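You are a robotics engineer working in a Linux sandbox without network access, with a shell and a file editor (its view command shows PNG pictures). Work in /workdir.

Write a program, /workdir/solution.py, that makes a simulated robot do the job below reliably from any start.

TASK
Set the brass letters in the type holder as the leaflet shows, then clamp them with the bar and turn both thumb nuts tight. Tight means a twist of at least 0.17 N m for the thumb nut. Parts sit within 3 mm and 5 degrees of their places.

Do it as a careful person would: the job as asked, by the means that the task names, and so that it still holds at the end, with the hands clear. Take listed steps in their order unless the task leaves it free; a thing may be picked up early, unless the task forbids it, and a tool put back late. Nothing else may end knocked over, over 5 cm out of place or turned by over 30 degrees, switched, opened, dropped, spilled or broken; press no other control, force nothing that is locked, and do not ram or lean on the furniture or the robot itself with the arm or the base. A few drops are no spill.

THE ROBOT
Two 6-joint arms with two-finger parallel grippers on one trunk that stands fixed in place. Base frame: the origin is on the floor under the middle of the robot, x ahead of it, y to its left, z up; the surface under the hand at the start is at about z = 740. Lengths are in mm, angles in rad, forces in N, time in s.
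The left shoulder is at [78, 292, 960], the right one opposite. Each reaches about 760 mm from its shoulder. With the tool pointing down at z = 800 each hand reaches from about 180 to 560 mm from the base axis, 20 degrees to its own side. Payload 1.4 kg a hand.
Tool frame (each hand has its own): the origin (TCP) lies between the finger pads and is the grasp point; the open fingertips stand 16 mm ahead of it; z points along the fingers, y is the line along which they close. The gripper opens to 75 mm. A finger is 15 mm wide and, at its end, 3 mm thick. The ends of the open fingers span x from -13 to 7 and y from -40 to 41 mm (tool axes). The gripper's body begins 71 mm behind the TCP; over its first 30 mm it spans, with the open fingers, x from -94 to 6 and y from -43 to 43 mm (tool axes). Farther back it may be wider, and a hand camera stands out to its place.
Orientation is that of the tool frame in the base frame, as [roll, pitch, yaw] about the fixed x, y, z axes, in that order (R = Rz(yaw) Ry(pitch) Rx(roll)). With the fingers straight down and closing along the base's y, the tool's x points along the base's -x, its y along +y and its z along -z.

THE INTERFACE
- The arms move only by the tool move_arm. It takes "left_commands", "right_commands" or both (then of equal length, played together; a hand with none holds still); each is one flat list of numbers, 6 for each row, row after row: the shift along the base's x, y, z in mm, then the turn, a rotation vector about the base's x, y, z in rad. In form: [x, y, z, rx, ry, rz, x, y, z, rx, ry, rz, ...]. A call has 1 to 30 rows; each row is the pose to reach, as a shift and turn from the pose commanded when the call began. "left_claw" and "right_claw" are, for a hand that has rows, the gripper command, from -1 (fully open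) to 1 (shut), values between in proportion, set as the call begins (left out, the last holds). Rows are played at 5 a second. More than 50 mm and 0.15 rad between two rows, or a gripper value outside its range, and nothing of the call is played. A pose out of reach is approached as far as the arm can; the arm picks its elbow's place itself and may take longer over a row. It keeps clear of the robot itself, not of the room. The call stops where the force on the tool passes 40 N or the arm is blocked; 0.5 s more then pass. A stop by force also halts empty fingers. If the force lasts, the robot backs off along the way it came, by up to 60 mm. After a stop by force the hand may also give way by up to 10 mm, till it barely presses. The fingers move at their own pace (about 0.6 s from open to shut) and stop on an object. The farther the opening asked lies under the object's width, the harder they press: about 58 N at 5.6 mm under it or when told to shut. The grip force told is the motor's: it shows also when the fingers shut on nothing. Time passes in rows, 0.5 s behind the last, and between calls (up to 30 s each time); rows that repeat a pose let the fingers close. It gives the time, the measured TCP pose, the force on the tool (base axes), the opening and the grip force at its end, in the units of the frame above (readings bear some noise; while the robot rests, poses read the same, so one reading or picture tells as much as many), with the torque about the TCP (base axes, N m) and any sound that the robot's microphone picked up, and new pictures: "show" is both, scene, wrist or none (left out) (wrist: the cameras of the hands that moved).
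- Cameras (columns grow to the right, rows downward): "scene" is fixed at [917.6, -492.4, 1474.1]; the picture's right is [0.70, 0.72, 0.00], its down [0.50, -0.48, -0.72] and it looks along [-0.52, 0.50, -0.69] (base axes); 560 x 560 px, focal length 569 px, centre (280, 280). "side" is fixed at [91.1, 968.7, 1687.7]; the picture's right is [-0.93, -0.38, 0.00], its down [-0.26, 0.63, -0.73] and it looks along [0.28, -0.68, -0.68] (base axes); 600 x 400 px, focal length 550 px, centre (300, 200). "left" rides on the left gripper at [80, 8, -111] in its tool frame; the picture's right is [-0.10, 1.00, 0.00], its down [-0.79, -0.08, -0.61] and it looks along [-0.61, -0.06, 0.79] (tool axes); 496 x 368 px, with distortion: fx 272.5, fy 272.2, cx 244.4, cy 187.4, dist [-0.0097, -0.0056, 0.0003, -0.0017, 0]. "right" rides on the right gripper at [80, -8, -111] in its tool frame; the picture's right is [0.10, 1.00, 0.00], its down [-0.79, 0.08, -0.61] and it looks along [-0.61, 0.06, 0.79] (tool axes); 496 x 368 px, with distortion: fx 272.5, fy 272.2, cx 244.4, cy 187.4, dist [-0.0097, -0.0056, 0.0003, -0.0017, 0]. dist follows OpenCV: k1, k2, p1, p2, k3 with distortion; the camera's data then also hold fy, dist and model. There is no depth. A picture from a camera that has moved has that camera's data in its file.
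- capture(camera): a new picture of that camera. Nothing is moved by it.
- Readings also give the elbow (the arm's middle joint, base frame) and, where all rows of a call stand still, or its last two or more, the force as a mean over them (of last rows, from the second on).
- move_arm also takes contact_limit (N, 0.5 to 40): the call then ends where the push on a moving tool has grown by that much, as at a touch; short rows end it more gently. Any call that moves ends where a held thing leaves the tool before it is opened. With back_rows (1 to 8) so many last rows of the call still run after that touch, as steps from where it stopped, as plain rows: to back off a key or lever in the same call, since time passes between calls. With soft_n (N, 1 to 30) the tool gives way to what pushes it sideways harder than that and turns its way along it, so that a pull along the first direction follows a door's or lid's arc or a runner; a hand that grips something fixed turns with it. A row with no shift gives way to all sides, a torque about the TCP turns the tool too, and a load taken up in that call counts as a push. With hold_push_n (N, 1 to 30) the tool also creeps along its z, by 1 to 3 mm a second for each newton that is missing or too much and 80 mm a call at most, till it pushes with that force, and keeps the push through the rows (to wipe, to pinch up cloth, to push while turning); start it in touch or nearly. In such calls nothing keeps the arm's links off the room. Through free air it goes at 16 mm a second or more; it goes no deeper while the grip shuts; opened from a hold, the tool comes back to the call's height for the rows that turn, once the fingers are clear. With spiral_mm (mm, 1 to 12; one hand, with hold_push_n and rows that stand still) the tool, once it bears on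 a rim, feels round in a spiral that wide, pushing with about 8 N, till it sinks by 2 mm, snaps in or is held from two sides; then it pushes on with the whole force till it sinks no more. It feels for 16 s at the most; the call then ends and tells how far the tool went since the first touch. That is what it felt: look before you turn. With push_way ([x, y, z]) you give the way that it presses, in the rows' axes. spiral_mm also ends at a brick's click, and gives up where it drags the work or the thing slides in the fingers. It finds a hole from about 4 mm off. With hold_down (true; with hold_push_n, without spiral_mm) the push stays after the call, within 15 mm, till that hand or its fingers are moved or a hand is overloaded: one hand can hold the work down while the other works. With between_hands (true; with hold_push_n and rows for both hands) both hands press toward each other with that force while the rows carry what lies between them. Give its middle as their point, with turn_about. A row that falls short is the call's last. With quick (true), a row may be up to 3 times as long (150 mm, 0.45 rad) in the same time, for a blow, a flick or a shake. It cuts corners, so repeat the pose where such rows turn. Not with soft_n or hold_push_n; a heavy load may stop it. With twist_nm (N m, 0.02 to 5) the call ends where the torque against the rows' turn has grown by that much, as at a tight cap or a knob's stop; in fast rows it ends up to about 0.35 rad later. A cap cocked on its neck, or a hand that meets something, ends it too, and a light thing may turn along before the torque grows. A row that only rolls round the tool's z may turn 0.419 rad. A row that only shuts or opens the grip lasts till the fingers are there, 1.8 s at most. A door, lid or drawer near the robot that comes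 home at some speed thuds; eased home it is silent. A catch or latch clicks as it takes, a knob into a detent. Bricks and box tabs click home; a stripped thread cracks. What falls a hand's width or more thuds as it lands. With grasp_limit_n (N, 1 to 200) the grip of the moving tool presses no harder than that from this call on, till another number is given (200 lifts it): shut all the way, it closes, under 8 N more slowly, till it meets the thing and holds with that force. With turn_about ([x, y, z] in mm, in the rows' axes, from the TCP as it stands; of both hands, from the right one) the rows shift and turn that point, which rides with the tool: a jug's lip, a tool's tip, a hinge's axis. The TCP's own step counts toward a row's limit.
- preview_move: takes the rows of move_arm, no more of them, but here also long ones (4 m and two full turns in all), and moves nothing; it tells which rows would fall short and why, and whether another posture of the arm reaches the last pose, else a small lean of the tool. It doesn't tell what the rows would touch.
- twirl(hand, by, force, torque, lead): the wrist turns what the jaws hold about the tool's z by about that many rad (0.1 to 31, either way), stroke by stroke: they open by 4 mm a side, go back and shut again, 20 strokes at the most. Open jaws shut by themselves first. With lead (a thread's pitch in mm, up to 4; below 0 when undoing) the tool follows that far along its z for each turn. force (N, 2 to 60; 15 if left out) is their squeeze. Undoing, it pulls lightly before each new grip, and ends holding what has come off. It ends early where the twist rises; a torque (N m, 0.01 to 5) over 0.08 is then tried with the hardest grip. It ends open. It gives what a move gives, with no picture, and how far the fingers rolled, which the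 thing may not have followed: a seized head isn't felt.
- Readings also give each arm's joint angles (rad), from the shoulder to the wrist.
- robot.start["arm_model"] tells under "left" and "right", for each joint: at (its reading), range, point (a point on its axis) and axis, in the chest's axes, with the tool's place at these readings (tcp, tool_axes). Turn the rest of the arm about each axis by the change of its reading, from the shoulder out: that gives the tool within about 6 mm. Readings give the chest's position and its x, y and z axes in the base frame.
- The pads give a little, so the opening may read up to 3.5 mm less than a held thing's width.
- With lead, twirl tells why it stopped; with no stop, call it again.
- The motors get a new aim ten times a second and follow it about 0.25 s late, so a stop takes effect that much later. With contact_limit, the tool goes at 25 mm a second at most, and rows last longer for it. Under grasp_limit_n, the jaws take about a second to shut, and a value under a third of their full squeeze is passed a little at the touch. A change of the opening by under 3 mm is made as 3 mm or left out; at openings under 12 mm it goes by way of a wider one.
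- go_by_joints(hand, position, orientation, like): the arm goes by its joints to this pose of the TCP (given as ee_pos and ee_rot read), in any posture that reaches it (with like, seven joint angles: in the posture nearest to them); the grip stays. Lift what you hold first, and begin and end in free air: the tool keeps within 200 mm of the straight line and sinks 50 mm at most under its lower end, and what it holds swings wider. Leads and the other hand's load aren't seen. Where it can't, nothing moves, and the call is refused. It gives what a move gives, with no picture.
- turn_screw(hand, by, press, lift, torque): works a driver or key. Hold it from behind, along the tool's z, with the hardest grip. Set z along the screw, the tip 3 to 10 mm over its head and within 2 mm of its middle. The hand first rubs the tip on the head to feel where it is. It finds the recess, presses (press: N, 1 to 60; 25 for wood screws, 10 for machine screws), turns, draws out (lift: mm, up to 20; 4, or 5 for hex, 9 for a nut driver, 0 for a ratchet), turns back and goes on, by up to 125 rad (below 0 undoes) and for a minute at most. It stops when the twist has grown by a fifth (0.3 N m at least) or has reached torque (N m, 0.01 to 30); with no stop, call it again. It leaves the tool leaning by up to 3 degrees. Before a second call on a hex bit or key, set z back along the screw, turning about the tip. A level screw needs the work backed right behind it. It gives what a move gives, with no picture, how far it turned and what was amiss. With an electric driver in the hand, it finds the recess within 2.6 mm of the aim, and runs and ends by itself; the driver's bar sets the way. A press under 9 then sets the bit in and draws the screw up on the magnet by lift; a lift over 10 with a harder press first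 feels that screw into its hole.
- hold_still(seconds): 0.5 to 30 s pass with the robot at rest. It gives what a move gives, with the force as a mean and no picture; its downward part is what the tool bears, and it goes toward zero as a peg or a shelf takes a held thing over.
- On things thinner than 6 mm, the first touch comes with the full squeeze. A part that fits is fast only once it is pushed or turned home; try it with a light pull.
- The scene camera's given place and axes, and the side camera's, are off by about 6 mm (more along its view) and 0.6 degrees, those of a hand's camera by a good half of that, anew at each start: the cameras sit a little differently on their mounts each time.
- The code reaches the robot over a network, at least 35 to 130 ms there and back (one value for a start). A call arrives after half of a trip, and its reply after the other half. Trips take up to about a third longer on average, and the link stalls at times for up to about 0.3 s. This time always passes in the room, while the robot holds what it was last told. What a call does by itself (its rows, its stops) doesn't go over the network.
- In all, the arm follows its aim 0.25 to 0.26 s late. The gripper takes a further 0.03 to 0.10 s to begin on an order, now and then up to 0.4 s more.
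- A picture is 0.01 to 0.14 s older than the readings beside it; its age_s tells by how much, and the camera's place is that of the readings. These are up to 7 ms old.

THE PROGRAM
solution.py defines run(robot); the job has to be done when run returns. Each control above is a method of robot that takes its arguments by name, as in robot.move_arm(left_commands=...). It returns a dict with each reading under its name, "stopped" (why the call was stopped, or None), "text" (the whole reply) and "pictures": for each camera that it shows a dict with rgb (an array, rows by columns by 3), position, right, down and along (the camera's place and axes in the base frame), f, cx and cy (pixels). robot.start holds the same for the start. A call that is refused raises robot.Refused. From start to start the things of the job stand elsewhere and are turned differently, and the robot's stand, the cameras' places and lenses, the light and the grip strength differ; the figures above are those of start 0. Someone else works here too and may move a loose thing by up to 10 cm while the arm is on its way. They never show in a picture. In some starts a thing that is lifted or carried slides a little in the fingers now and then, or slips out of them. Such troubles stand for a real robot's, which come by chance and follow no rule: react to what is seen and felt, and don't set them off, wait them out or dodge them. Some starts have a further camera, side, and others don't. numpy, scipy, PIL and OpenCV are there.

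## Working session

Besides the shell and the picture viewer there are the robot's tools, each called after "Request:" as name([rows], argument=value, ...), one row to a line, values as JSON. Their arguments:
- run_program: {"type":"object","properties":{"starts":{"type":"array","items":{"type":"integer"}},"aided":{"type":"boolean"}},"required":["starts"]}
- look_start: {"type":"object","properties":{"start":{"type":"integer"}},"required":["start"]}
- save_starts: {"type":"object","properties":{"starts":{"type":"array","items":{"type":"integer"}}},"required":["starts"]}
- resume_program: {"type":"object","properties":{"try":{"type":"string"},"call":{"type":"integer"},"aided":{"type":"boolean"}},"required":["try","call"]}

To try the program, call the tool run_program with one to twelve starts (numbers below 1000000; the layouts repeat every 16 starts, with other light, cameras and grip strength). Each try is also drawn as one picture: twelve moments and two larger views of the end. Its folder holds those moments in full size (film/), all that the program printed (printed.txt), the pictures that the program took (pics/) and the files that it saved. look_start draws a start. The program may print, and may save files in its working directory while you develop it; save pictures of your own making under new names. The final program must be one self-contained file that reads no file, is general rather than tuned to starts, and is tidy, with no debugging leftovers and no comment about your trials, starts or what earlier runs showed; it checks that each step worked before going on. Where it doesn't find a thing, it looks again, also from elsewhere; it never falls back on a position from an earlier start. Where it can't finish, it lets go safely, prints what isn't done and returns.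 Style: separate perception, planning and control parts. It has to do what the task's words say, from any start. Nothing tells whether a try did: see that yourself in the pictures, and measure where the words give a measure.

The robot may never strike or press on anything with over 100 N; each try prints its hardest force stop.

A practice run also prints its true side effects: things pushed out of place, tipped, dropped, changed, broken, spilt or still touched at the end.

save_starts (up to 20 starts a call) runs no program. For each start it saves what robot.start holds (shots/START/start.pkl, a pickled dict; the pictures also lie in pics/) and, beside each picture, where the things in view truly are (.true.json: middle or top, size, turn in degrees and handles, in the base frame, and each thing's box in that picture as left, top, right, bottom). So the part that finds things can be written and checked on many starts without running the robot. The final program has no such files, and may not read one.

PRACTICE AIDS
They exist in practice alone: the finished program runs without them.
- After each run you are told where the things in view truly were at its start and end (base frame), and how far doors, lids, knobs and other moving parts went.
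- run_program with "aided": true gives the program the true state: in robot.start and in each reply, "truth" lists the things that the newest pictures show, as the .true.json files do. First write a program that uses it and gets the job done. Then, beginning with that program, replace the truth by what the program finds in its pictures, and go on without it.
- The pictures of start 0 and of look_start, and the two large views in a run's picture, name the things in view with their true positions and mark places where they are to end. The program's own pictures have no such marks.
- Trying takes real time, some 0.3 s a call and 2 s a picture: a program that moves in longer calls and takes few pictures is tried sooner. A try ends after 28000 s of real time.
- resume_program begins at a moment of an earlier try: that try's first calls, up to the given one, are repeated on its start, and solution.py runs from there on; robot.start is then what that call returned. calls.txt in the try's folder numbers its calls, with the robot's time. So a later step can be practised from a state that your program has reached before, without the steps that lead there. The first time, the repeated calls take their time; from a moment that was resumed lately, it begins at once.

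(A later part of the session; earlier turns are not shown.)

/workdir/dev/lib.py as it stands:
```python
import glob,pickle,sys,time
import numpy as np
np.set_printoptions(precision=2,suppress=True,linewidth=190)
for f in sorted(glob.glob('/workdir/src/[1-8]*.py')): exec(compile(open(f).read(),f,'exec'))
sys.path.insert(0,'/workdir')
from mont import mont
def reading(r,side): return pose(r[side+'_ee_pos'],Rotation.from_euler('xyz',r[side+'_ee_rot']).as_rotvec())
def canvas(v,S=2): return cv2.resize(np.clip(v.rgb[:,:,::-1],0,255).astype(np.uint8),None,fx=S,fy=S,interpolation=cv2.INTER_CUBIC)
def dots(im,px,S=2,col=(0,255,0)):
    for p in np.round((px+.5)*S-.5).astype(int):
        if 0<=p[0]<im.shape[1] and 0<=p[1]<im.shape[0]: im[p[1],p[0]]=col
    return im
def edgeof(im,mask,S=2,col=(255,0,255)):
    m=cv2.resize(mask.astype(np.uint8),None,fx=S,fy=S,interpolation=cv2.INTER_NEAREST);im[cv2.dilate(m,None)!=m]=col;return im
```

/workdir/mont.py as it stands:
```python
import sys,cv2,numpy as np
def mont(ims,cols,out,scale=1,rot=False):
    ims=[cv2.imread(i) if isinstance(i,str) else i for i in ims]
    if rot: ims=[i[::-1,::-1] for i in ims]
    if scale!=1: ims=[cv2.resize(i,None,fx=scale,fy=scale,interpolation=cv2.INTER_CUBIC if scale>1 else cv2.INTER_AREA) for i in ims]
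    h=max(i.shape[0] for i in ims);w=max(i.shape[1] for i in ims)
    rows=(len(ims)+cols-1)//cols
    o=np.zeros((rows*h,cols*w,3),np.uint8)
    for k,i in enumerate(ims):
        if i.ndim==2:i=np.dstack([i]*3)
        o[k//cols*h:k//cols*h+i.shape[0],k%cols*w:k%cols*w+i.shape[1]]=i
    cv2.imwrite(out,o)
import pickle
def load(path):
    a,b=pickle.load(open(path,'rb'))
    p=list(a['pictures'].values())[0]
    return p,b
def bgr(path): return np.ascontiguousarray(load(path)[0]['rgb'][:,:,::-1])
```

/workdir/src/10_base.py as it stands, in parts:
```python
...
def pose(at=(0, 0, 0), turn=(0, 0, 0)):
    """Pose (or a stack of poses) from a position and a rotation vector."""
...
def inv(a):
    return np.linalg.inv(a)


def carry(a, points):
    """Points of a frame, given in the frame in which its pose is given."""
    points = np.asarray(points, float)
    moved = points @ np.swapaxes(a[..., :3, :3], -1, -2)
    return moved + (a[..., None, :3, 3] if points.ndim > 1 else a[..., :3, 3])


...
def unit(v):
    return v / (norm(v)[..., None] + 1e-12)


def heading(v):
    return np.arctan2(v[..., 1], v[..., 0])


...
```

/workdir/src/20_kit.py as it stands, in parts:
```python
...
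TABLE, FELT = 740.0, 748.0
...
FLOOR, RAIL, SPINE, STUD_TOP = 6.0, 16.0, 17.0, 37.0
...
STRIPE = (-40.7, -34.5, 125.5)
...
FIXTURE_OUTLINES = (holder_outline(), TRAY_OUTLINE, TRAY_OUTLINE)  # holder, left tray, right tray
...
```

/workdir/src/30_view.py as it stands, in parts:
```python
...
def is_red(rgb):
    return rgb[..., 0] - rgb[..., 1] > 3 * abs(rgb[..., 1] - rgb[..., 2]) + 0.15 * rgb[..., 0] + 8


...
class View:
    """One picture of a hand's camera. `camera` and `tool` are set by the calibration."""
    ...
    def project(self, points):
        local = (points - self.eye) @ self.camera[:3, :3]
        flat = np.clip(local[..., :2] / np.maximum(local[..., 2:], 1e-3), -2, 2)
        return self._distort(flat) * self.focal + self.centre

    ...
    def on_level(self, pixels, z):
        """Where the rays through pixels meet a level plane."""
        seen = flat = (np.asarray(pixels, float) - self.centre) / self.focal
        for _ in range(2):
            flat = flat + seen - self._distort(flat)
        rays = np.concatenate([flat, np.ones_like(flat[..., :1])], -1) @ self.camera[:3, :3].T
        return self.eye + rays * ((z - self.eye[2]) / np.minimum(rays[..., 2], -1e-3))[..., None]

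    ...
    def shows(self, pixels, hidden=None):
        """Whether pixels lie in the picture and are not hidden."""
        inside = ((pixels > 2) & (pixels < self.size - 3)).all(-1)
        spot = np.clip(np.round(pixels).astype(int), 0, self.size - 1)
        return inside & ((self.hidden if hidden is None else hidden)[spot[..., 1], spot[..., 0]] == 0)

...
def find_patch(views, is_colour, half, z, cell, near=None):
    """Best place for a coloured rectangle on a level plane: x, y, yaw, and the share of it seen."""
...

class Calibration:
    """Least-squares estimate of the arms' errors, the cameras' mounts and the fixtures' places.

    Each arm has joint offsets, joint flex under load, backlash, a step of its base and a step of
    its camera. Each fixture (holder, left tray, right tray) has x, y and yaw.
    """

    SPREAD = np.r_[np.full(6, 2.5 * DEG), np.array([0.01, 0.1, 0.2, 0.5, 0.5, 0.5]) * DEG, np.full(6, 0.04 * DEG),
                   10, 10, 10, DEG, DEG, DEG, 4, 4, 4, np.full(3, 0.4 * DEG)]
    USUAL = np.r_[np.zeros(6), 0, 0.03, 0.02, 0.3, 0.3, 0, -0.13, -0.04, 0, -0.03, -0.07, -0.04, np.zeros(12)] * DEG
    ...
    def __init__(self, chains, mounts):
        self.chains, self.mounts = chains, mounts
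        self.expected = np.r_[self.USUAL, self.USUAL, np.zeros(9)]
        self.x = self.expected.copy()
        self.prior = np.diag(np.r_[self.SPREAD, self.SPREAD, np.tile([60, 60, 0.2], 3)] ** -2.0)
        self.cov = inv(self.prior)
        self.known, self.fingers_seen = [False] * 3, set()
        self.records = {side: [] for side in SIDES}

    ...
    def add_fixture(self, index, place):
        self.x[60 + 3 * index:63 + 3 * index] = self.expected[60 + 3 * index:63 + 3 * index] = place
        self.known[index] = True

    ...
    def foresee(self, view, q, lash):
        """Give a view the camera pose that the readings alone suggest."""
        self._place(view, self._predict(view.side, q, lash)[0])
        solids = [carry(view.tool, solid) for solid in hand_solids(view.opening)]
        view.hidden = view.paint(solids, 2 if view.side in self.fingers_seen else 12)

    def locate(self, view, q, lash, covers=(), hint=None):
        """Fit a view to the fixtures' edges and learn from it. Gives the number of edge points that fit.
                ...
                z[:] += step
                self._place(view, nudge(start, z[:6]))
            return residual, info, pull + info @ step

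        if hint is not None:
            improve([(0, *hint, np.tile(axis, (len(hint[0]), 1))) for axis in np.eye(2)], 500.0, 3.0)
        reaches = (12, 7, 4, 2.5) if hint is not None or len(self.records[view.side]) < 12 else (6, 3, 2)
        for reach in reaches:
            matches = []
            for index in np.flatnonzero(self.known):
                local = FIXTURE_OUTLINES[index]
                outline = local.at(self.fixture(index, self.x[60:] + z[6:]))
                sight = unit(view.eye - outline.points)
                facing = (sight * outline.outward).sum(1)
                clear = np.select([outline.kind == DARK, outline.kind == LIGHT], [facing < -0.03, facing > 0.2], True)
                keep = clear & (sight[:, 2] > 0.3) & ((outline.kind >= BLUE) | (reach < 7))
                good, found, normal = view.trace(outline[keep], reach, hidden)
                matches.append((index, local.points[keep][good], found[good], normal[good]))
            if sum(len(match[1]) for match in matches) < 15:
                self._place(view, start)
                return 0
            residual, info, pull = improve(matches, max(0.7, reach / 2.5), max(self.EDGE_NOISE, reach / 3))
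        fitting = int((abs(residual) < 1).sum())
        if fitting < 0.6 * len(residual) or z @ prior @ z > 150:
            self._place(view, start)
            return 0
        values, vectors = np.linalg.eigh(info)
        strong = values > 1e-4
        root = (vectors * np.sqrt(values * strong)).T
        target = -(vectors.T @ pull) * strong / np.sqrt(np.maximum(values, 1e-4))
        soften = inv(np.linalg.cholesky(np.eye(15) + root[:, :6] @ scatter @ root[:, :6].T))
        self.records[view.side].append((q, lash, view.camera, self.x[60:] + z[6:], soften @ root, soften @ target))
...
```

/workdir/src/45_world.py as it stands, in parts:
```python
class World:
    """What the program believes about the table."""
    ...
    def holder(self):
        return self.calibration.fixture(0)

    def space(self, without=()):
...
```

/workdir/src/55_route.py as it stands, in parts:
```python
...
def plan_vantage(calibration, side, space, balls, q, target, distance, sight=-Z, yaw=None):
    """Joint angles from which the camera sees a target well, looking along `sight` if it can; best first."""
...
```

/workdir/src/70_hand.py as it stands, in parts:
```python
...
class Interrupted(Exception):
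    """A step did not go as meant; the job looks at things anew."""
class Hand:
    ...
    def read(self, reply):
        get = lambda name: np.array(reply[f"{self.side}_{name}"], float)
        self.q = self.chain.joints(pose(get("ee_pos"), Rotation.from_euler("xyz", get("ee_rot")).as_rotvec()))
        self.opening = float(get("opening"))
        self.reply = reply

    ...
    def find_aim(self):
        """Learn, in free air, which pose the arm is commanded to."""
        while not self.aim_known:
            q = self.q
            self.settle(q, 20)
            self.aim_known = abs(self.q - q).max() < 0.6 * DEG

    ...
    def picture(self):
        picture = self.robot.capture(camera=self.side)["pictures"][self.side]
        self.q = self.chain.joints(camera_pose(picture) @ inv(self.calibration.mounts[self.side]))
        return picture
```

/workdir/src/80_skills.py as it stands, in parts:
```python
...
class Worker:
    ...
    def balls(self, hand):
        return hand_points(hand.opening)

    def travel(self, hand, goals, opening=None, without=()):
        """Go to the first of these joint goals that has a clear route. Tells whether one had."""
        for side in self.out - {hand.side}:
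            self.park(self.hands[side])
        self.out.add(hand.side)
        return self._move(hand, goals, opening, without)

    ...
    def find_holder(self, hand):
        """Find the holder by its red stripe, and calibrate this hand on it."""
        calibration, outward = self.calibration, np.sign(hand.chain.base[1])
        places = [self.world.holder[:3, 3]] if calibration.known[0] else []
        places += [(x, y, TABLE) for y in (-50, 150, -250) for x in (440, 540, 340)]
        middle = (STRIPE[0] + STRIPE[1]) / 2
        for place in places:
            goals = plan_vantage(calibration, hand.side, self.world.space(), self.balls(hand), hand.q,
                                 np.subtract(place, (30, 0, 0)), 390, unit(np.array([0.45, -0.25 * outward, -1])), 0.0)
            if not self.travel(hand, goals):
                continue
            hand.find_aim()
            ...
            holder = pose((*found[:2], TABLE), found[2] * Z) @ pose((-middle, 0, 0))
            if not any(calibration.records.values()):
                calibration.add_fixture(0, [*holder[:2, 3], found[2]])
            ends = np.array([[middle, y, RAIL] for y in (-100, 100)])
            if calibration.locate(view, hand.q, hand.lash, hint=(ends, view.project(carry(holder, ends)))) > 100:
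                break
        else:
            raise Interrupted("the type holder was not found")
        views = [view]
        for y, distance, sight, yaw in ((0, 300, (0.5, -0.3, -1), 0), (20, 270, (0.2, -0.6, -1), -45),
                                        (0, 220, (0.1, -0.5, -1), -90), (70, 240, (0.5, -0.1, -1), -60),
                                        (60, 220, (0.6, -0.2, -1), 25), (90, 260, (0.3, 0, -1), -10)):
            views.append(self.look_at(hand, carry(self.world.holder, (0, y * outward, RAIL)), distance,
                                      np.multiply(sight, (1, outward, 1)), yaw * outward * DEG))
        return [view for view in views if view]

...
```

Request:
run_program(starts=[0,15,8,5,2,11])

```text
start 0: the program ran to its end; ended at 320 s after 274 calls; force stops 0; side effects: none; picture: runs/015_start0/film.png
truly, at the start (base frame, mm): type holder middle [480.0, -5.0, 758.0], turned -90.0 degrees; letter o block middle [311.0, 354.0, 763.0], turned 70.0 degrees; letter r block middle [412.0, 258.0, 763.0], turned -102.0 degrees; letter r block middle [547.0, -220.0, 763.0], turned -90.0 degrees; letter a block middle [536.0, 395.0, 763.0], turned -89.0 degrees; letter v block middle [352.0, -220.0, 763.0], turned -90.0 degrees; letter e block middle [618.0, 265.0, 749.0], turned 98.0 degrees; letter l block middle [413.0, 293.0, 763.0], turned -91.0 degrees; letter a block middle [537.0, 218.0, 763.0], turned -90.0 degrees; letter t block middle [417.0, -220.0, 763.0], turned -90.0 degrees; letter e block middle [324.0, 152.0, 750.0], turned -7.0 degrees; letter l block middle [264.0, 256.0, 750.0], turned 110.0 degrees; letter i block middle [464.0, 436.0, 746.0], turned -51.0 degrees; letter e block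 middle [529.0, 256.0, 763.0], turned -138.0 degrees; letter r block middle [482.0, -220.0, 763.0], turned -90.0 degrees; clamp bar middle [450.0, -370.0, 760.0], turned 0.0 degrees
truly, at the end (base frame, mm): type holder middle [480.0, -5.0, 758.0], turned -90.0 degrees; letter o block middle [311.0, 354.0, 763.0], turned 70.0 degrees; letter r block middle [412.0, 258.0, 763.0], turned -102.0 degrees; letter r block middle [547.0, -220.0, 763.0], turned -90.0 degrees; letter a block middle [536.0, 395.0, 763.0], turned -89.0 degrees; letter v block middle [352.0, -220.0, 763.0], turned -90.0 degrees; letter e block middle [618.0, 265.0, 749.0], turned 98.0 degrees; letter l block middle [413.0, 293.0, 763.0], turned -91.0 degrees; letter a block middle [537.0, 218.0, 763.0], turned -90.0 degrees; letter e block middle [324.0, 152.0, 750.0], turned -7.0 degrees; letter l block middle [264.0, 256.0, 750.0], turned 110.0 degrees; letter i block middle [464.0, 436.0, 746.0], turned -51.0 degrees; letter e block middle [529.0, 256.0, 763.0], turned -138.0 degrees; letter r block middle [482.0, -220.0, 763.0], turned -90.0 degrees; clamp bar middle [450.0, -370.0, 760.0], turned 0.0 degrees; thumb nut middle [477.0, -304.0, 753.0], turned -7.0 degrees
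right fingers True
[-1, 270, 166, 165, 188, 244, 228, 317, 178, 140, 86, 45, 98, 266] [1.03 1.12 1.18 1.03 0.92 0.95] 59.4 64.24747443199158
left fingers True
[-1, 339, 267, 214, 234, 256, 301, 329, 183, 145, 86, 45, 104, 267] [1.15 1.09 0.99 0.9  1.04 1.18] 120.4 124.5651605129242
20
[459. 434. 755.] 0.9102729
[537. 398. 755.] 0.6486122
[309. 356. 755.] 0.53693736
[411. 296. 755.] 0.33976877
[609. 266. 755.] 0.9070221
[528. 260. 755.] 0.51108056
[417. 260. 755.] 0.43565774
[264. 257. 755.] 0.8896914
[483. 230. 755.] 0.4931766
[543. 224. 755.] 0.49090147
[330. 155. 755.] 0.78354686
[ 426. -226.  755.] 0.6026011
[ 495. -226.  755.] 0.5575167
[ 360. -226.  755.] 0.39632037
[ 558. -229.  755.] 0.55631566
[ 306. -238.  755.] 0.76234233
[ 486. -310.  755.] 0.88806766
[ 399. -373.  755.] 0.44175005
[ 516. -376.  755.] 0.3986406
[ 369. -376.  755.] 0.3416406
319.9 298.44597721099854 [array([1.14, 1.23, 1.08, 0.92, 1.19, 1.28]), array([1.07, 1.31, 1.41, 1.33, 0.95, 1.07])]

start 15: the program ran to its end; ended at 303 s after 197 calls; force stops 0; side effects: none; picture: runs/015_start15/film.png
truly, at the start (base frame, mm): type holder middle [430.0, -105.0, 758.0], turned -90.0 degrees; letter o block middle [277.0, 280.0, 763.0], turned 99.0 degrees; letter r block middle [303.0, 120.0, 763.0], turned -90.0 degrees; letter r block middle [483.0, -550.0, 755.0], turned -167.0 degrees; letter a block middle [345.0, 277.0, 763.0], turned -92.0 degrees; letter v block middle [237.0, -391.0, 758.0], turned -115.0 degrees; letter e block middle [364.0, 173.0, 763.0], turned 164.0 degrees; letter l block middle [572.0, 158.0, 748.0], turned -158.0 degrees; letter a block middle [465.0, 160.0, 763.0], turned -141.0 degrees; letter t block middle [367.0, -320.0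, 763.0], turned -90.0 degrees; letter e block middle [512.0, 209.0, 763.0], turned -160.0 degrees; letter l block middle [234.0, 99.0, 755.0], turned 57.0 degrees; letter i block middle [374.0, 45.0, 746.0], turned 104.0 degrees; letter e block middle [215.0, 166.0, 750.0], turned 100.0 degrees; letter r block middle [432.0, -320.0, 763.0], turned -90.0 degrees; clamp bar middle [400.0, -470.0, 760.0], turned 0.0 degrees
truly, at the end (base frame, mm): type holder middle [430.0, -105.0, 758.0], turned -90.0 degrees; letter o block middle [277.0, 280.0, 763.0], turned 99.0 degrees; letter r block middle [303.0, 120.0, 763.0], turned -90.0 degrees; letter r block middle [483.0, -550.0, 755.0], turned -167.0 degrees; letter a block middle [345.0, 277.0, 763.0], turned -92.0 degrees; letter v block middle [237.0, -391.0, 758.0], turned -115.0 degrees; letter e block middle [364.0, 173.0, 763.0], turned 164.0 degrees; letter l block middle [572.0, 158.0, 748.0], turned -158.0 degrees; letter a block middle [465.0, 160.0, 763.0], turned -141.0 degrees; letter t block middle [367.0, -320.0, 763.0], turned -90.0 degrees; letter e block middle [512.0, 209.0, 763.0], turned -160.0 degrees; letter l block middle [234.0, 99.0, 755.0], turned 57.0 degrees; letter i block middle [374.0, 45.0, 746.0], turned 104.0 degrees; letter e block middle [215.0, 166.0, 750.0], turned 100.0 degrees; letter r block middle [432.0, -320.0, 763.0], turned -90.0 degrees; clamp bar middle [400.0, -470.0, 760.0], turned 0.0 degrees
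right fingers True
[-1, 277, 202, 143, 202, 188, 241, 322, 220, 152, 76, 40, 88, 288] [1.17 1.1  1.15 0.92 1.07 1.21] 58.9 64.58345317840576
left fingers True
[-1, 329, 261, 205, 217, 270, 266, 325, 165, 128, 91, 50, 88, 275] [1.08 1.15 1.18 1.03 1.   1.09] 120.3 122.21098971366882
18
[270. 284. 755.] 0.677878
[342. 284. 755.] 0.4962742
[516. 215. 755.] 0.48060578
[303. 191. 755.] 0.3687807
[363. 173. 755.] 0.4815521
[210. 170. 755.] 0.8931384
[465. 167. 755.] 0.5947885
[561. 164. 755.] 0.8487986
[435. 125. 755.] 0.46124622
[303. 122. 755.] 0.45337388
[234. 104. 755.] 0.529462
[372.  53. 755.] 0.74846715
[ 444. -316.  755.] 0.51235116
[ 375. -319.  755.] 0.54171145
[ 438. -367.  755.] 0.8530147
[ 255. -394.  755.] 0.3658661
[ 528. -415.  755.] 0.8492077
[ 495. -547.  755.] 0.7365382
302.8 270.3386468887329 [array([1.22, 1.24, 1.15, 1.05, 1.24, 1.37]), array([1.17, 1.13, 1.16, 1.1 , 1.13, 1.34])]

start 8: the program ran to its end; ended at 267 s after 268 calls; force stops 0; side effects: none; picture: runs/015_start8/film.png
truly, at the start (base frame, mm): type holder middle [530.0, -155.0, 758.0], turned -90.0 degrees; letter o block middle [438.0, 237.0, 763.0], turned -7.0 degrees; letter r block middle [353.0, 65.0, 755.0], turned 1.0 degrees; letter r block middle [565.0, -590.0, 755.0], turned 177.0 degrees; letter a block middle [545.0, 276.0, 750.0], turned -156.0 degrees; letter v block middle [337.0, -372.0, 759.0], turned 41.0 degrees; letter e block middle [650.0, 116.0, 763.0], turned 129.0 degrees; letter l block middle [432.0, 45.0, 763.0], turned -27.0 degrees; letter a block middle [459.0, 106.0, 763.0], turned -176.0 degrees; letter t block middle [458.0, -607.0, 755.0], turned 158.0 degrees; letter e block middle [650.0, 191.0, 763.0], turned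 -61.0 degrees; letter l block middle [495.0, 77.0, 763.0], turned -90.0 degrees; letter i block middle [480.0, 238.0, 763.0], turned -108.0 degrees; letter e block middle [506.0, 141.0, 763.0], turned 108.0 degrees; letter r block middle [532.0, -370.0, 763.0], turned -90.0 degrees; clamp bar middle [500.0, -520.0, 760.0], turned 0.0 degrees
truly, at the end (base frame, mm): type holder middle [530.0, -155.0, 758.0], turned -90.0 degrees; letter o block middle [438.0, 237.0, 763.0], turned -7.0 degrees; letter r block middle [353.0, 65.0, 755.0], turned 1.0 degrees; letter r block middle [565.0, -590.0, 755.0], turned 177.0 degrees; letter a block middle [545.0, 276.0, 750.0], turned -156.0 degrees; letter v block middle [337.0, -372.0, 759.0], turned 41.0 degrees; letter e block middle [650.0, 116.0, 763.0], turned 129.0 degrees; letter l block middle [432.0, 45.0, 763.0], turned -27.0 degrees; letter a block middle [459.0, 106.0, 763.0], turned -176.0 degrees; letter t block middle [458.0, -607.0, 755.0], turned 158.0 degrees; letter e block middle [650.0, 191.0, 763.0], turned -61.0 degrees; letter l block middle [495.0, 77.0, 763.0], turned -90.0 degrees; letter i block middle [480.0, 238.0, 763.0], turned -108.0 degrees; letter e block middle [506.0, 141.0, 763.0], turned 108.0 degrees; letter r block middle [532.0, -370.0, 763.0], turned -90.0 degrees; clamp bar middle [500.0, -520.0, 760.0], turned 0.0 degrees
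right fingers False
[-1, 152, 85, 83, 74, 41, 120, 98, 159, 77, 99, 21, 0, 35, 107] [0.98 1.12 1.2  1.06 0.99 1.13] 61.1 65.92694401741028
left fingers False
[-1, 152, 157, 131, 79, 63, 193, 210, 70, 0, 123, 17, 51, 69] [1.16 0.98 0.98 1.16 0.99 1.19] 123.6 125.56145524978638
15
[504. 260. 755.] 0.8303717
[417. 227. 755.] 0.50609004
[456. 227. 755.] 0.3697128
[600. 194. 755.] 0.36461258
[393. 125. 755.] 0.46766075
[624. 116. 755.] 0.39833218
[438. 107. 755.] 0.38183975
[339.  65. 755.] 0.42631784
[339.  11. 755.] 0.38647604
[ 519. -337.  755.] 0.40566537
[ 336. -352.  755.] 0.45701525
[ 396. -355.  755.] 0.6944254
[ 456. -448.  755.] 0.6010902
[ 546. -541.  755.] 0.5561036
[ 456. -559.  755.] 0.5495772
267.2 258.61432790756226 [array([1.14, 1.04, 1.03, 1.12, 1.05, 1.38]), array([1.05, 1.13, 1.27, 1.18, 0.97, 1.27])]

start 5: the program ran to its end; ended at 331 s after 271 calls; force stops 0; side effects: none; picture: runs/015_start5/film.png
truly, at the start (base frame, mm): type holder middle [480.0, -105.0, 758.0], turned -90.0 degrees; letter o block middle [353.0, 250.0, 763.0], turned -90.0 degrees; letter r block middle [353.0, 120.0, 763.0], turned -90.0 degrees; letter r block middle [547.0, -320.0, 763.0], turned -90.0 degrees; letter a block middle [423.0, 234.0, 763.0], turned 98.0 degrees; letter v block middle [458.0, -539.0, 755.0], turned 65.0 degrees; letter e block middle [534.0, 109.0, 763.0], turned 65.0 degrees; letter l block middle [523.0, 190.0, 763.0], turned -144.0 degrees; letter a block middle [586.0, 170.0, 763.0], turned 93.0 degrees; letter t block middle [282.0, -400.0, 755.0], turned 120.0 degrees; letter e block middle [416.0, 45.0, 750.0], turned 166.0 degrees; letter l block middle [308.0, 184.0, 763.0], turned -169.0 degrees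; letter i block middle [413.0, 292.0, 763.0], turned -128.0 degrees; letter e block middle [424.0, 127.0, 763.0], turned 60.0 degrees; letter r block middle [482.0, -320.0, 763.0], turned -90.0 degrees; clamp bar middle [450.0, -470.0, 760.0], turned 0.0 degrees
truly, at the end (base frame, mm): type holder middle [480.0, -105.0, 758.0], turned -90.0 degrees; letter o block middle [353.0, 250.0, 763.0], turned -90.0 degrees; letter r block middle [353.0, 120.0, 763.0], turned -90.0 degrees; letter r block middle [547.0, -320.0, 763.0], turned -90.0 degrees; letter a block middle [423.0, 234.0, 763.0], turned 98.0 degrees; letter v block middle [458.0, -539.0, 755.0], turned 65.0 degrees; letter e block middle [534.0, 109.0, 763.0], turned 65.0 degrees; letter l block middle [523.0, 190.0, 763.0], turned -144.0 degrees; letter a block middle [586.0, 170.0, 763.0], turned 93.0 degrees; letter t block middle [282.0, -400.0, 755.0], turned 120.0 degrees; letter e block middle [416.0, 45.0, 750.0], turned 166.0 degrees; letter l block middle [308.0, 184.0, 763.0], turned -169.0 degrees; letter i block middle [413.0, 292.0, 763.0], turned -128.0 degrees; letter e block middle [424.0, 127.0, 763.0], turned 60.0 degrees; letter r block middle [482.0, -320.0, 763.0], turned -90.0 degrees; clamp bar middle [450.0, -470.0, 760.0], turned 0.0 degrees
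right fingers True
[-1, 272, 169, 147, 207, 187, 227, 322, 182, 141, 80, 46, 104, 277] [1.08 1.1  1.07 0.97 1.14 1.16] 57.9 61.21406054496765
left fingers True
[-1, 335, 252, 216, 203, 197, 266, 308, 189, 128, 97, 48, 116, 343] [1.2  1.1  1.22 1.05 1.04 1.25] 118.6 121.01302242279053
20
[417. 290. 755.] 0.5244886
[357. 248. 755.] 0.47768173
[432. 230. 755.] 0.34591076
[528. 185. 755.] 0.4935589
[306. 185. 755.] 0.45406923
[591. 164. 755.] 0.72105825
[426. 125. 755.] 0.45365214
[486. 113. 755.] 0.5502296
[354. 113. 755.] 0.41532177
[540.  98. 755.] 0.6235534
[417.  38. 755.] 0.86715126
[ 486. -328.  755.] 0.61662185
[ 399. -331.  755.] 0.58011115
[ 549. -331.  755.] 0.5588726
[ 279. -409.  755.] 0.46142
[ 330. -418.  755.] 0.7359057
[ 369. -478.  755.] 0.6045569
[ 399. -478.  755.] 0.52452105
[ 429. -478.  755.] 0.35327873
[ 450. -547.  755.] 0.82910424
331.0 304.36099791526794 [array([1.22, 1.09, 1.3 , 1.06, 0.97, 1.41]), array([1.08, 1.17, 1.13, 0.97, 1.18, 1.23])]

start 2: the program ran to its end; ended at 363 s after 284 calls; force stops 0; side effects: none; picture: runs/015_start2/film.png
truly, at the start (base frame, mm): type holder middle [530.0, -5.0, 758.0], turned -90.0 degrees; letter o block middle [382.0, 335.0, 763.0], turned -170.0 degrees; letter r block middle [403.0, 220.0, 763.0], turned -90.0 degrees; letter r block middle [397.0, -459.0, 755.0], turned -74.0 degrees; letter a block middle [586.0, 424.0, 750.0], turned -57.0 degrees; letter v block middle [532.0, -453.0, 755.0], turned 13.0 degrees; letter e block middle [643.0, 297.0, 763.0], turned -98.0 degrees; letter l block middle [573.0, 274.0, 763.0], turned 79.0 degrees; letter a block middle [365.0, 287.0, 763.0], turned -179.0 degrees; letter t block middle [467.0, -220.0, 763.0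], turned -90.0 degrees; letter e block middle [399.0, 180.0, 763.0], turned 166.0 degrees; letter l block middle [471.0, 250.0, 763.0], turned 120.0 degrees; letter i block middle [473.0, 140.0, 746.0], turned -28.0 degrees; letter e block middle [607.0, 219.0, 763.0], turned 28.0 degrees; letter r block middle [532.0, -220.0, 763.0], turned -90.0 degrees; clamp bar middle [500.0, -370.0, 760.0], turned 0.0 degrees
truly, at the end (base frame, mm): type holder middle [530.0, -5.0, 758.0], turned -90.0 degrees; letter o block middle [382.0, 335.0, 763.0], turned -170.0 degrees; letter r block middle [403.0, 220.0, 763.0], turned -90.0 degrees; letter r block middle [397.0, -459.0, 755.0], turned -74.0 degrees; letter a block middle [586.0, 424.0, 750.0], turned -57.0 degrees; letter v block middle [532.0, -453.0, 755.0], turned 13.0 degrees; letter e block middle [643.0, 297.0, 763.0], turned -98.0 degrees; letter l block middle [573.0, 274.0, 763.0], turned 79.0 degrees; letter a block middle [365.0, 287.0, 763.0], turned -179.0 degrees; letter t block middle [467.0, -220.0, 763.0], turned -90.0 degrees; letter e block middle [399.0, 180.0, 763.0], turned 166.0 degrees; letter l block middle [471.0, 250.0, 763.0], turned 120.0 degrees; letter i block middle [473.0, 140.0, 746.0], turned -28.0 degrees; letter e block middle [607.0, 219.0, 763.0], turned 28.0 degrees; letter r block middle [532.0, -220.0, 763.0], turned -90.0 degrees; clamp bar middle [500.0, -370.0, 760.0], turned 0.0 degrees
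right fingers True
[-1, 276, 201, 195, 177, 213, 251, 325, 252, 164, 86, 48, 92, 282] [1.02 1.11 1.17 1.07 1.   1.25] 60.2 62.90001916885376
left fingers True
[-1, 333, 275, 193, 223, 243, 288, 316, 211, 74, 97, 45, 92, 276] [1.22 1.12 1.24 1.24 0.96 1.18] 119.8 121.31493401527405
23
[585. 425. 755.] 0.97638327
[384. 344. 755.] 0.50817084
[645. 299. 755.] 0.8594909
[366. 296. 755.] 0.4652398
[672. 290. 755.] 0.34882027
[570. 275. 755.] 0.55550283
[471. 251. 755.] 0.546608
[402. 224. 755.] 0.48540246
[612. 221. 755.] 0.6956575
[534. 221. 755.] 0.55649203
[399. 188. 755.] 0.42294654
[471. 143. 755.] 0.60514414
[ 537. -217.  755.] 0.6941932
[ 468. -220.  755.] 0.6002875
[ 645. -247.  755.] 0.5913637
[ 549. -268.  755.] 0.8640516
[ 468. -367.  755.] 0.45191053
[ 504. -367.  755.] 0.4457483
[ 534. -367.  755.] 0.41848826
[ 423. -367.  755.] 0.41446868
[ 381. -367.  755.] 0.34340838
[ 528. -445.  755.] 0.68488026
[ 396. -457.  755.] 0.6539871
362.8 329.47602105140686 [array([1.3 , 1.17, 1.39, 1.34, 1.08, 1.4 ]), array([0.98, 1.19, 1.18, 1.21, 1.08, 1.44])]

start 11: the program ran to its end; ended at 350 s after 276 calls; force stops 0; side effects: none; picture: runs/015_start11/film.png
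truly, at the start (base frame, mm): type holder middle [430.0, -105.0, 758.0], turned -90.0 degrees; letter o block middle [371.0, 292.0, 763.0], turned 31.0 degrees; letter r block middle [256.0, 136.0, 763.0], turned 5.0 degrees; letter r block middle [497.0, -320.0, 763.0], turned -90.0 degrees; letter a block middle [532.0, 295.0, 755.0], turned -87.0 degrees; letter v block middle [302.0, -320.0, 763.0], turned -90.0 degrees; letter e block middle [482.0, 131.0, 763.0], turned -155.0 degrees; letter l block middle [249.0, 199.0, 763.0], turned 0.0 degrees; letter a block middle [307.0, 123.0, 763.0], turned -10.0 degrees; letter t block middle [367.0, -320.0, 763.0], turned -90.0 degrees; letter e block middle [365.0, 74.0, 763.0], turned 164.0 degrees; letter l block middle [336.0, 177.0, 763.0], turned 122.0 degrees; letter i block middle [292.0, 53.0, 746.0], turned 155.0 degrees; letter e block middle [434.0, 162.0, 763.0], turned -42.0 degrees; letter r block middle [395.0, -551.0, 755.0], turned -20.0 degrees; clamp bar middle [400.0, -470.0, 760.0], turned 0.0 degrees
truly, at the end (base frame, mm): type holder middle [430.0, -105.0, 758.0], turned -90.0 degrees; letter o block middle [371.0, 292.0, 763.0], turned 31.0 degrees; letter r block middle [256.0, 136.0, 763.0], turned 5.0 degrees; letter r block middle [497.0, -320.0, 763.0], turned -90.0 degrees; letter a block middle [532.0, 295.0, 755.0], turned -87.0 degrees; letter v block middle [302.0, -320.0, 763.0], turned -90.0 degrees; letter e block middle [482.0, 131.0, 763.0], turned -155.0 degrees; letter l block middle [249.0, 199.0, 763.0], turned 0.0 degrees; letter a block middle [307.0, 123.0, 763.0], turned -10.0 degrees; letter t block middle [367.0, -320.0, 763.0], turned -90.0 degrees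; letter e block middle [365.0, 74.0, 763.0], turned 164.0 degrees; letter l block middle [336.0, 177.0, 763.0], turned 122.0 degrees; letter i block middle [292.0, 53.0, 746.0], turned 155.0 degrees; letter e block middle [434.0, 162.0, 763.0], turned -42.0 degrees; letter r block middle [395.0, -551.0, 755.0], turned -20.0 degrees; clamp bar middle [400.0, -470.0, 760.0], turned 0.0 degrees
right fingers True
[-1, 287, 194, 158, 208, 184, 202, 329, 217, 176, 90, 46, 92, 289] [1.13 1.19 1.25 0.97 1.16 1.22] 65.7 66.54892063140869
left fingers True
[-1, 337, 264, 217, 224, 243, 271, 302, 152, 110, 93, 56, 138, 252] [1.14 1.1  1.31 1.11 1.04 1.25] 125.4 123.50450158119202
18
[378. 293. 755.] 0.49136317
[531. 290. 755.] 0.8238501
[255. 200. 755.] 0.496961
[294. 191. 755.] 0.40760416
[342. 173. 755.] 0.44301307
[441. 155. 755.] 0.5972899
[261. 128. 755.] 0.67340803
[486. 128. 755.] 0.51244116
[312. 116. 755.] 0.5047062
[417. 107. 755.] 0.49574652
[369.  68. 755.] 0.6918153
[294.  50. 755.] 0.7330474
[ 366. -328.  755.] 0.5909176
[ 303. -328.  755.] 0.5393223
[ 495. -328.  755.] 0.4934498
[ 255. -367.  755.] 0.81698066
[ 450. -367.  755.] 0.76371545
[ 393. -559.  755.] 0.60481673
349.8 315.65937876701355 [array([1.21, 1.23, 1.34, 1.04, 1.23, 1.37]), array([1.32, 1.3 , 1.26, 1.13, 1.28, 1.35])]
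```

```bash
cd /workdir && cat > v2.py <<'E'
exec(open('dev/lib.py').read())
D=pickle.load(open(sys.argv[1]+'/rec.pkl','rb'))
print({k:v for k,v in D['rec'][0]['pic'].items()})
ims=[]
for i in sys.argv[3:]:
    r=D['rec'][int(i)];p=dict(r['pic'],rgb=cv2.imdecode(r['png'],1));v=View(p,r['side'],r['opening']);v.camera=r['camera']
    im=canvas(v,1)
    for k in range(3):
        x=r['x'][60+3*k:63+3*k]
        if x.any():dots(im,v.project(carry(pose((*x[:2],TABLE),x[2]*Z),FIXTURE_OUTLINES[k].points)),1)
    ims.append(im);print(i,r['n'],r['x'][60:])
mont(ims,int(sys.argv[2]),'pics/m.png',1,rot=True)
E
python v2.py runs/015_start8 3 0 1 2 3 4 5 7 16 17; python - <<'E'
import pickle
for s in (0,15,8,5,2,11):
    D=pickle.load(open(f'/workdir/runs/015_start{s}/rec.pkl','rb'))
    for side in ('left','right'):
        p=D['start']['pictures'][side];print(s,side,p['f'],p['fy'],p['cx'],p['cy'],p['dist'],p['rgb'].shape)
E
```

```text
{'position': array([ 258. , -145.8, 1086.4]), 'right': array([-0.12,  0.96,  0.25]), 'down': array([ 0.73, -0.08,  0.68]), 'along': array([ 0.67,  0.26, -0.69]), 'f': 272.5, 'cx': 244.4, 'cy': 187.4, 'fy': 272.2, 'dist': array([-0.01, -0.01,  0.  , -0.  ,  0.  ]), 'model': 'radial', 'age_s': 0.104}
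0 103 [ 492.3  -173.55    0.02    0.      0.      0.      0.      0.      0.  ]
1 152 [ 500.83 -153.6     0.04    0.      0.      0.      0.      0.      0.  ]
2 85 [ 502.55 -148.26    0.04    0.      0.      0.      0.      0.      0.  ]
3 83 [ 509.12 -135.48    0.03    0.      0.      0.      0.      0.      0.  ]
4 74 [ 511.02 -131.6     0.03    0.      0.      0.      0.      0.      0.  ]
5 41 [ 509.17 -129.25    0.03    0.      0.      0.      0.      0.      0.  ]
7 98 [ 503.09 -121.52    0.06    0.      0.      0.      0.      0.      0.  ]
16 205 [ 504.08 -127.39    0.06    0.      0.      0.    501.92 -416.2     0.06]
17 152 [ 506.24 -124.54    0.05    0.      0.      0.    502.23 -412.4     0.05]
0 left 272.5 272.2 244.4 187.4 [-0.0097 -0.0056  0.0003 -0.0017  0.    ] (368, 496, 3)
0 right 272.5 272.2 244.4 187.4 [-0.0097 -0.0056  0.0003 -0.0017  0.    ] (368, 496, 3)
15 left 272.5 272.2 244.4 187.4 [-0.0097 -0.0056  0.0003 -0.0017  0.    ] (368, 496, 3)
15 right 272.5 272.2 244.4 187.4 [-0.0097 -0.0056  0.0003 -0.0017  0.    ] (368, 496, 3)
8 left 272.5 272.2 244.4 187.4 [-0.0097 -0.0056  0.0003 -0.0017  0.    ] (368, 496, 3)
8 right 272.5 272.2 244.4 187.4 [-0.0097 -0.0056  0.0003 -0.0017  0.    ] (368, 496, 3)
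5 left 272.5 272.2 244.4 187.4 [-0.0097 -0.0056  0.0003 -0.0017  0.    ] (368, 496, 3)
5 right 272.5 272.2 244.4 187.4 [-0.0097 -0.0056  0.0003 -0.0017  0.    ] (368, 496, 3)
2 left 272.5 272.2 244.4 187.4 [-0.0097 -0.0056  0.0003 -0.0017  0.    ] (368, 496, 3)
2 right 272.5 272.2 244.4 187.4 [-0.0097 -0.0056  0.0003 -0.0017  0.    ] (368, 496, 3)
11 left 272.5 272.2 244.4 187.4 [-0.0097 -0.0056  0.0003 -0.0017  0.    ] (368, 496, 3)
11 right 272.5 272.2 244.4 187.4 [-0.0097 -0.0056  0.0003 -0.0017  0.    ] (368, 496, 3)
```

View /workdir/pics/m.png

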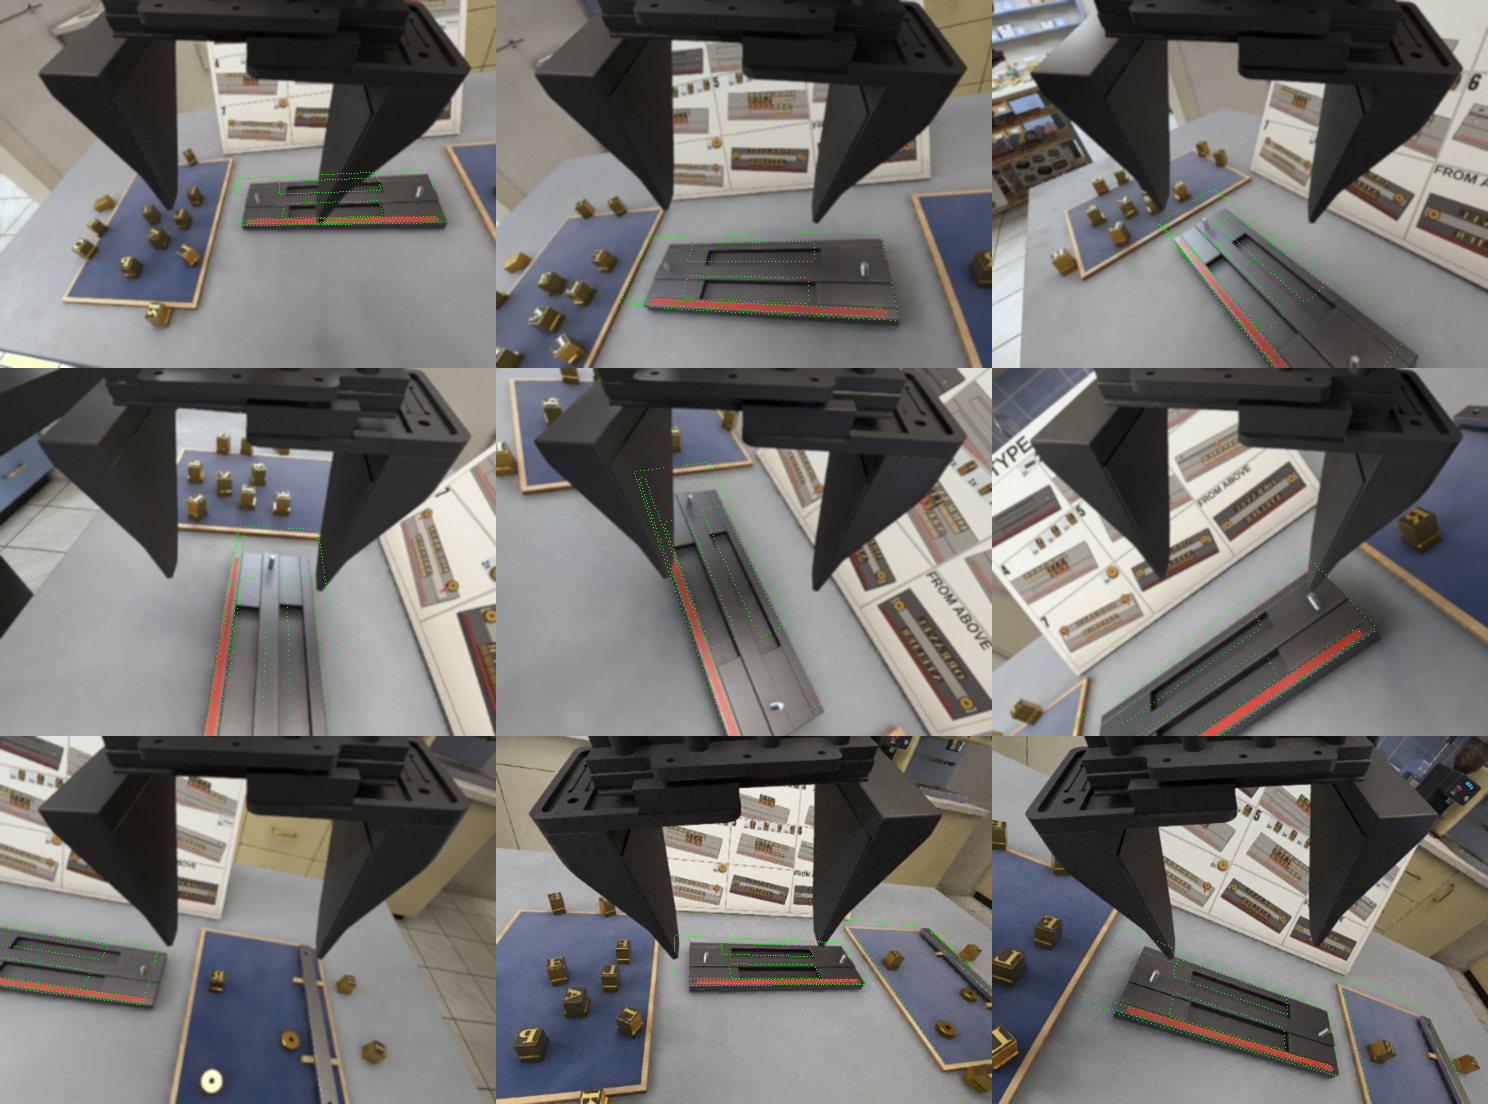

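```bash
cd /workdir && python - <<'E'
s=open('src/30_view.py').read()
s=s.replace('''class Calibration:
''','''def find_stripe(view):
    """The pixels of both ends of the holder's red stripe, and whether all of it shows; None if it is not there."""
    place, share = find_patch([view], is_red, np.array([3.1, STRIPE[2]]), TABLE + RAIL, 2.0)
    if share < 0.4:
        return None
    frame = pose((*place[:2], TABLE + RAIL), place[2] * Z)
    pixels = np.argwhere(is_red(view.rgb) & (view.hidden == 0))[:, ::-1]
    local = carry(inv(frame), view.on_level(pixels, TABLE + RAIL))
    local = local[(abs(local[:, 0]) < 9) & (abs(local[:, 1]) < STRIPE[2] + 60)]
    line, (low, high) = np.polyfit(local[:, 1], local[:, 0], 1), np.percentile(local[:, 1], [0.3, 99.7])
    along = lambda ys: view.project(carry(frame, np.c_[np.polyval(line, ys), ys, 0 * ys]))
    whole = view.shows(along(np.linspace(low - 8, high + 8, 60))).all() and 0.8 < (high - low) / STRIPE[2] / 2 < 1.2
    return along(np.array([low, high])), whole


class Calibration:
''')
s=s.replace('''        self.prior = np.diag(np.r_[self.SPREAD, self.SPREAD, np.tile([60, 60, 0.2], 3)] ** -2.0)
''','''        self.prior = np.diag(np.r_[self.SPREAD, self.SPREAD, np.tile([60, 60, 0.2], 3)] ** -2.0)
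''')
s=s.replace('''            matches = []
            for index in np.flatnonzero(self.known):''','''            matches, expected = [], 0
            for index in np.flatnonzero(self.known):''')
s=s.replace('''                matches.append((index, local.points[keep][good], found[good], normal[good]))
''','''                matches.append((index, local.points[keep][good], found[good], normal[good]))
                expected += view.shows(view.project(outline.points[keep]), hidden).sum()
''')
s=s.replace('''        if fitting < 0.6 * len(residual) or z @ prior @ z > 150:''','''        view.share=fitting/max(expected,1)
        if fitting < 0.6 * len(residual) or z @ prior @ z > 150:''')
open('src/30_view.py','w').write(s)
E
cat >> dev/lib.py <<'E'
def loadrec(path):
    D=pickle.load(open(path+'/rec.pkl','rb'));return D
def mkview(r):
    return View(dict(r['pic'],rgb=cv2.imdecode(r['png'],1)),r['side'],r['opening'])
E
cat > t14.py <<'E'
exec(open('dev/lib.py').read())
for path in sys.argv[1:]:
    D=loadrec(path);w=World(D['start']);cal=w.calibration;out=[];init=set()
    for r in D['rec'][:32]:
        v=mkview(r);side=r['side'];cal.foresee(v,r['q'],r['lash']);v.share=0
        if side not in init:
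            s=find_stripe(v)
            if s is None or not s[1]: out.append('no' if s is None else 'part');continue
            ends=v.on_level(s[0],TABLE+RAIL);middle=(STRIPE[0]+STRIPE[1])/2;yaw=heading(ends[1]-ends[0])-np.pi/2
            if not cal.known[0]: cal.add_fixture(0,[*(pose(ends.mean(0),yaw*Z)@pose((-middle,0,0)))[:2,3],yaw])
            n=cal.locate(v,r['q'],r['lash'],hint=(np.array([[middle,-STRIPE[2],RAIL],[middle,STRIPE[2],RAIL]]),s[0]));init.add(side)
            out.append('H')
        else:n=cal.locate(v,r['q'],r['lash'])
        out.append(f'{n}:{v.share:.2f}')
    print(path,' '.join(out),cal.x[60:63])
E
python t14.py runs/015_start* runs/014_start13
```

```text
runs/015_start0 H 238:0.91 270:0.90 165:0.73 161:0.77 191:0.92 239:0.92 229:0.88 230:0.94 227:0.93 56:0.88 52:0.93 0:0.00 0:0.00 0:0.00 182:0.71 H 273:0.94 290:0.96 213:0.96 188:0.95 200:0.94 236:0.93 254:0.94 234:0.97 230:0.95 64:0.90 48:0.94 0:0.00 0:0.00 0:0.00 187:0.93 0:0.00 0:0.00 [481.89  -1.29   0.01]
runs/015_start11 H 277:0.95 282:0.94 187:0.85 156:0.80 202:0.92 189:0.94 203:0.83 232:0.92 230:0.91 83:0.90 76:0.96 0:0.00 0:0.00 0:0.00 204:0.93 H 275:0.95 283:0.94 209:0.95 192:0.95 209:0.96 237:0.95 241:0.90 219:0.96 215:0.94 28:0.90 24:0.86 0:0.00 0:0.00 0:0.00 173:0.96 0:0.00 0:0.00 [ 429.34 -109.36   -0.01]
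runs/015_start15 H 267:0.95 271:0.90 204:0.88 147:0.77 196:0.92 184:0.91 237:0.87 223:0.91 231:0.94 82:0.94 61:0.90 0:0.00 0:0.00 0:0.00 201:0.93 H 286:0.95 287:0.95 212:0.95 184:0.95 202:0.97 254:0.94 244:0.93 224:0.95 224:0.95 64:0.94 51:0.96 0:0.00 0:0.00 0:0.00 189:0.93 0:0.00 0:0.00 [432.36 -98.51   0.02]
runs/015_start2 part H 272:0.93 209:0.79 182:0.89 180:0.87 224:0.91 254:0.89 237:0.94 235:0.94 146:0.96 72:0.92 0:0.00 0:0.00 0:0.00 205:0.92 H 264:0.88 277:0.92 248:0.95 171:0.89 204:0.91 222:0.89 254:0.90 227:0.94 224:0.93 108:0.94 0:0.00 0:0.00 0:0.00 0:0.00 193:0.93 0:0.00 0:0.00 [531.11  -2.05   0.  ]
runs/015_start5 H 239:0.94 272:0.90 166:0.75 149:0.78 204:0.94 187:0.93 222:0.87 228:0.94 232:0.96 54:0.89 43:0.93 0:0.00 0:0.00 0:0.00 195:0.95 H 254:0.91 288:0.96 252:0.95 195:0.92 193:0.92 192:0.96 242:0.88 215:0.91 218:0.93 48:0.87 36:0.82 0:0.00 0:0.00 0:0.00 240:0.92 0:0.00 0:0.00 [ 480.08 -108.49   -0.01]
runs/015_start8 part H 282:0.94 217:0.84 144:0.74 209:0.95 198:0.93 252:0.92 193:0.92 217:0.92 216:0.92 73:0.86 104:0.93 0:0.00 0:0.00 0:0.00 221:0.94 H 245:0.96 260:0.96 264:0.96 214:0.96 180:0.96 194:0.98 273:0.96 266:0.93 272:0.95 58:0.91 63:0.97 151:0.97 0:0.00 114:0.92 227:0.93 46:0.88 [ 532.64 -150.37    0.01]
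runs/014_start13 H 236:0.78 239:0.79 195:0.87 161:0.81 175:0.84 214:0.88 172:0.71 228:0.93 214:0.87 76:0.87 61:0.92 0:0.00 0:0.00 0:0.00 157:0.88 H 253:0.91 279:0.96 223:0.96 194:0.96 192:0.95 229:0.93 238:0.89 212:0.92 219:0.95 59:0.94 45:0.96 0:0.00 0:0.00 0:0.00 186:0.95 15:0.75 0:0.00 [377.75 -65.41  -0.03]
```

```bash
cd /workdir && python - <<'E'
s=open('src/30_view.py').read()
s=s.replace('''        view.share=fitting/max(expected,1)
        if fitting < 0.6 * len(residual) or z @ prior @ z > 150:''','''        if fitting < 0.58 * expected or z @ prior @ z > 150:''')
open('src/30_view.py','w').write(s)
s=open('src/80_skills.py').read()
a=s.index('        places = [self.world.holder[:3, 3]]');b=s.index('        views = [view]\n')
s=s[:a]+'''        places = [np.array([x, y, TABLE]) for y in (-50, 150, -250) for x in (440, 540, 340)]
        place = self.world.holder[:3, 3] if calibration.known[0] else places.pop(0)
        middle = (STRIPE[0] + STRIPE[1]) / 2
        for attempt in range(14):
            sight = unit(np.array([0.45, -(0.25, 0.1, 0.4)[attempt % 3] * outward, -1]))
            goals = plan_vantage(calibration, hand.side, self.world.space(), self.balls(hand), hand.q,
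                                 place - (10 + 15 * (attempt % 2)) * X, 370, sight, 0.0)
            stripe = None
            if self.travel(hand, goals):
                hand.find_aim()
                view = View(hand.picture(), hand.side, hand.opening)
                calibration.foresee(view, hand.q, hand.lash)
                stripe = find_stripe(view)
            if stripe is None:
                place = places[attempt % len(places)]
                continue
            ends = view.on_level(stripe[0], TABLE + RAIL)
            yaw = heading(ends[1] - ends[0]) - np.pi / 2
            place = carry(pose(ends.mean(0), yaw * Z), (-middle, 0, -RAIL))
            if stripe[1]:
                if not any(calibration.records.values()):
                    calibration.add_fixture(0, [*place[:2], yaw])
                hint = np.array([[middle, -STRIPE[2], RAIL], [middle, STRIPE[2], RAIL]]), stripe[0]
                if calibration.locate(view, hand.q, hand.lash, hint=hint) > 150:
                    break
        else:
            raise Interrupted("the type holder was not found")
'''+s[b:]
open('src/80_skills.py','w').write(s)
E
cat > v3.py <<'E'
exec(open('dev/lib.py').read())
# zoomed crops about the blob targets
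ims=[]
for path in sys.argv[3:]:
  D=loadrec(path)
  for i,r in enumerate(D['rec']):
    if not r['tag'].startswith('blob'):continue
    v=mkview(r);v.camera=r['camera'];p=np.array([*map(float,r['tag'].split()[1:]),758]);c=v.project(p)
    raw=cv2.imdecode(r['png'],1)[:,:,::-1]
    im=cv2.getRectSubPix(np.ascontiguousarray(raw),(96,96),tuple(map(float,c)))[::-1,::-1]
    S=float(sys.argv[2]);im=cv2.resize(im,None,fx=S,fy=S,interpolation=cv2.INTER_CUBIC);cv2.putText(im,str(i),(2,12),0,0.45,(0,255,0));ims.append(im)
mont(ims,int(sys.argv[1]),'pics/m.png')
E
python v3.py 9 1.8 runs/015_start0
```

```text
(no output)
```

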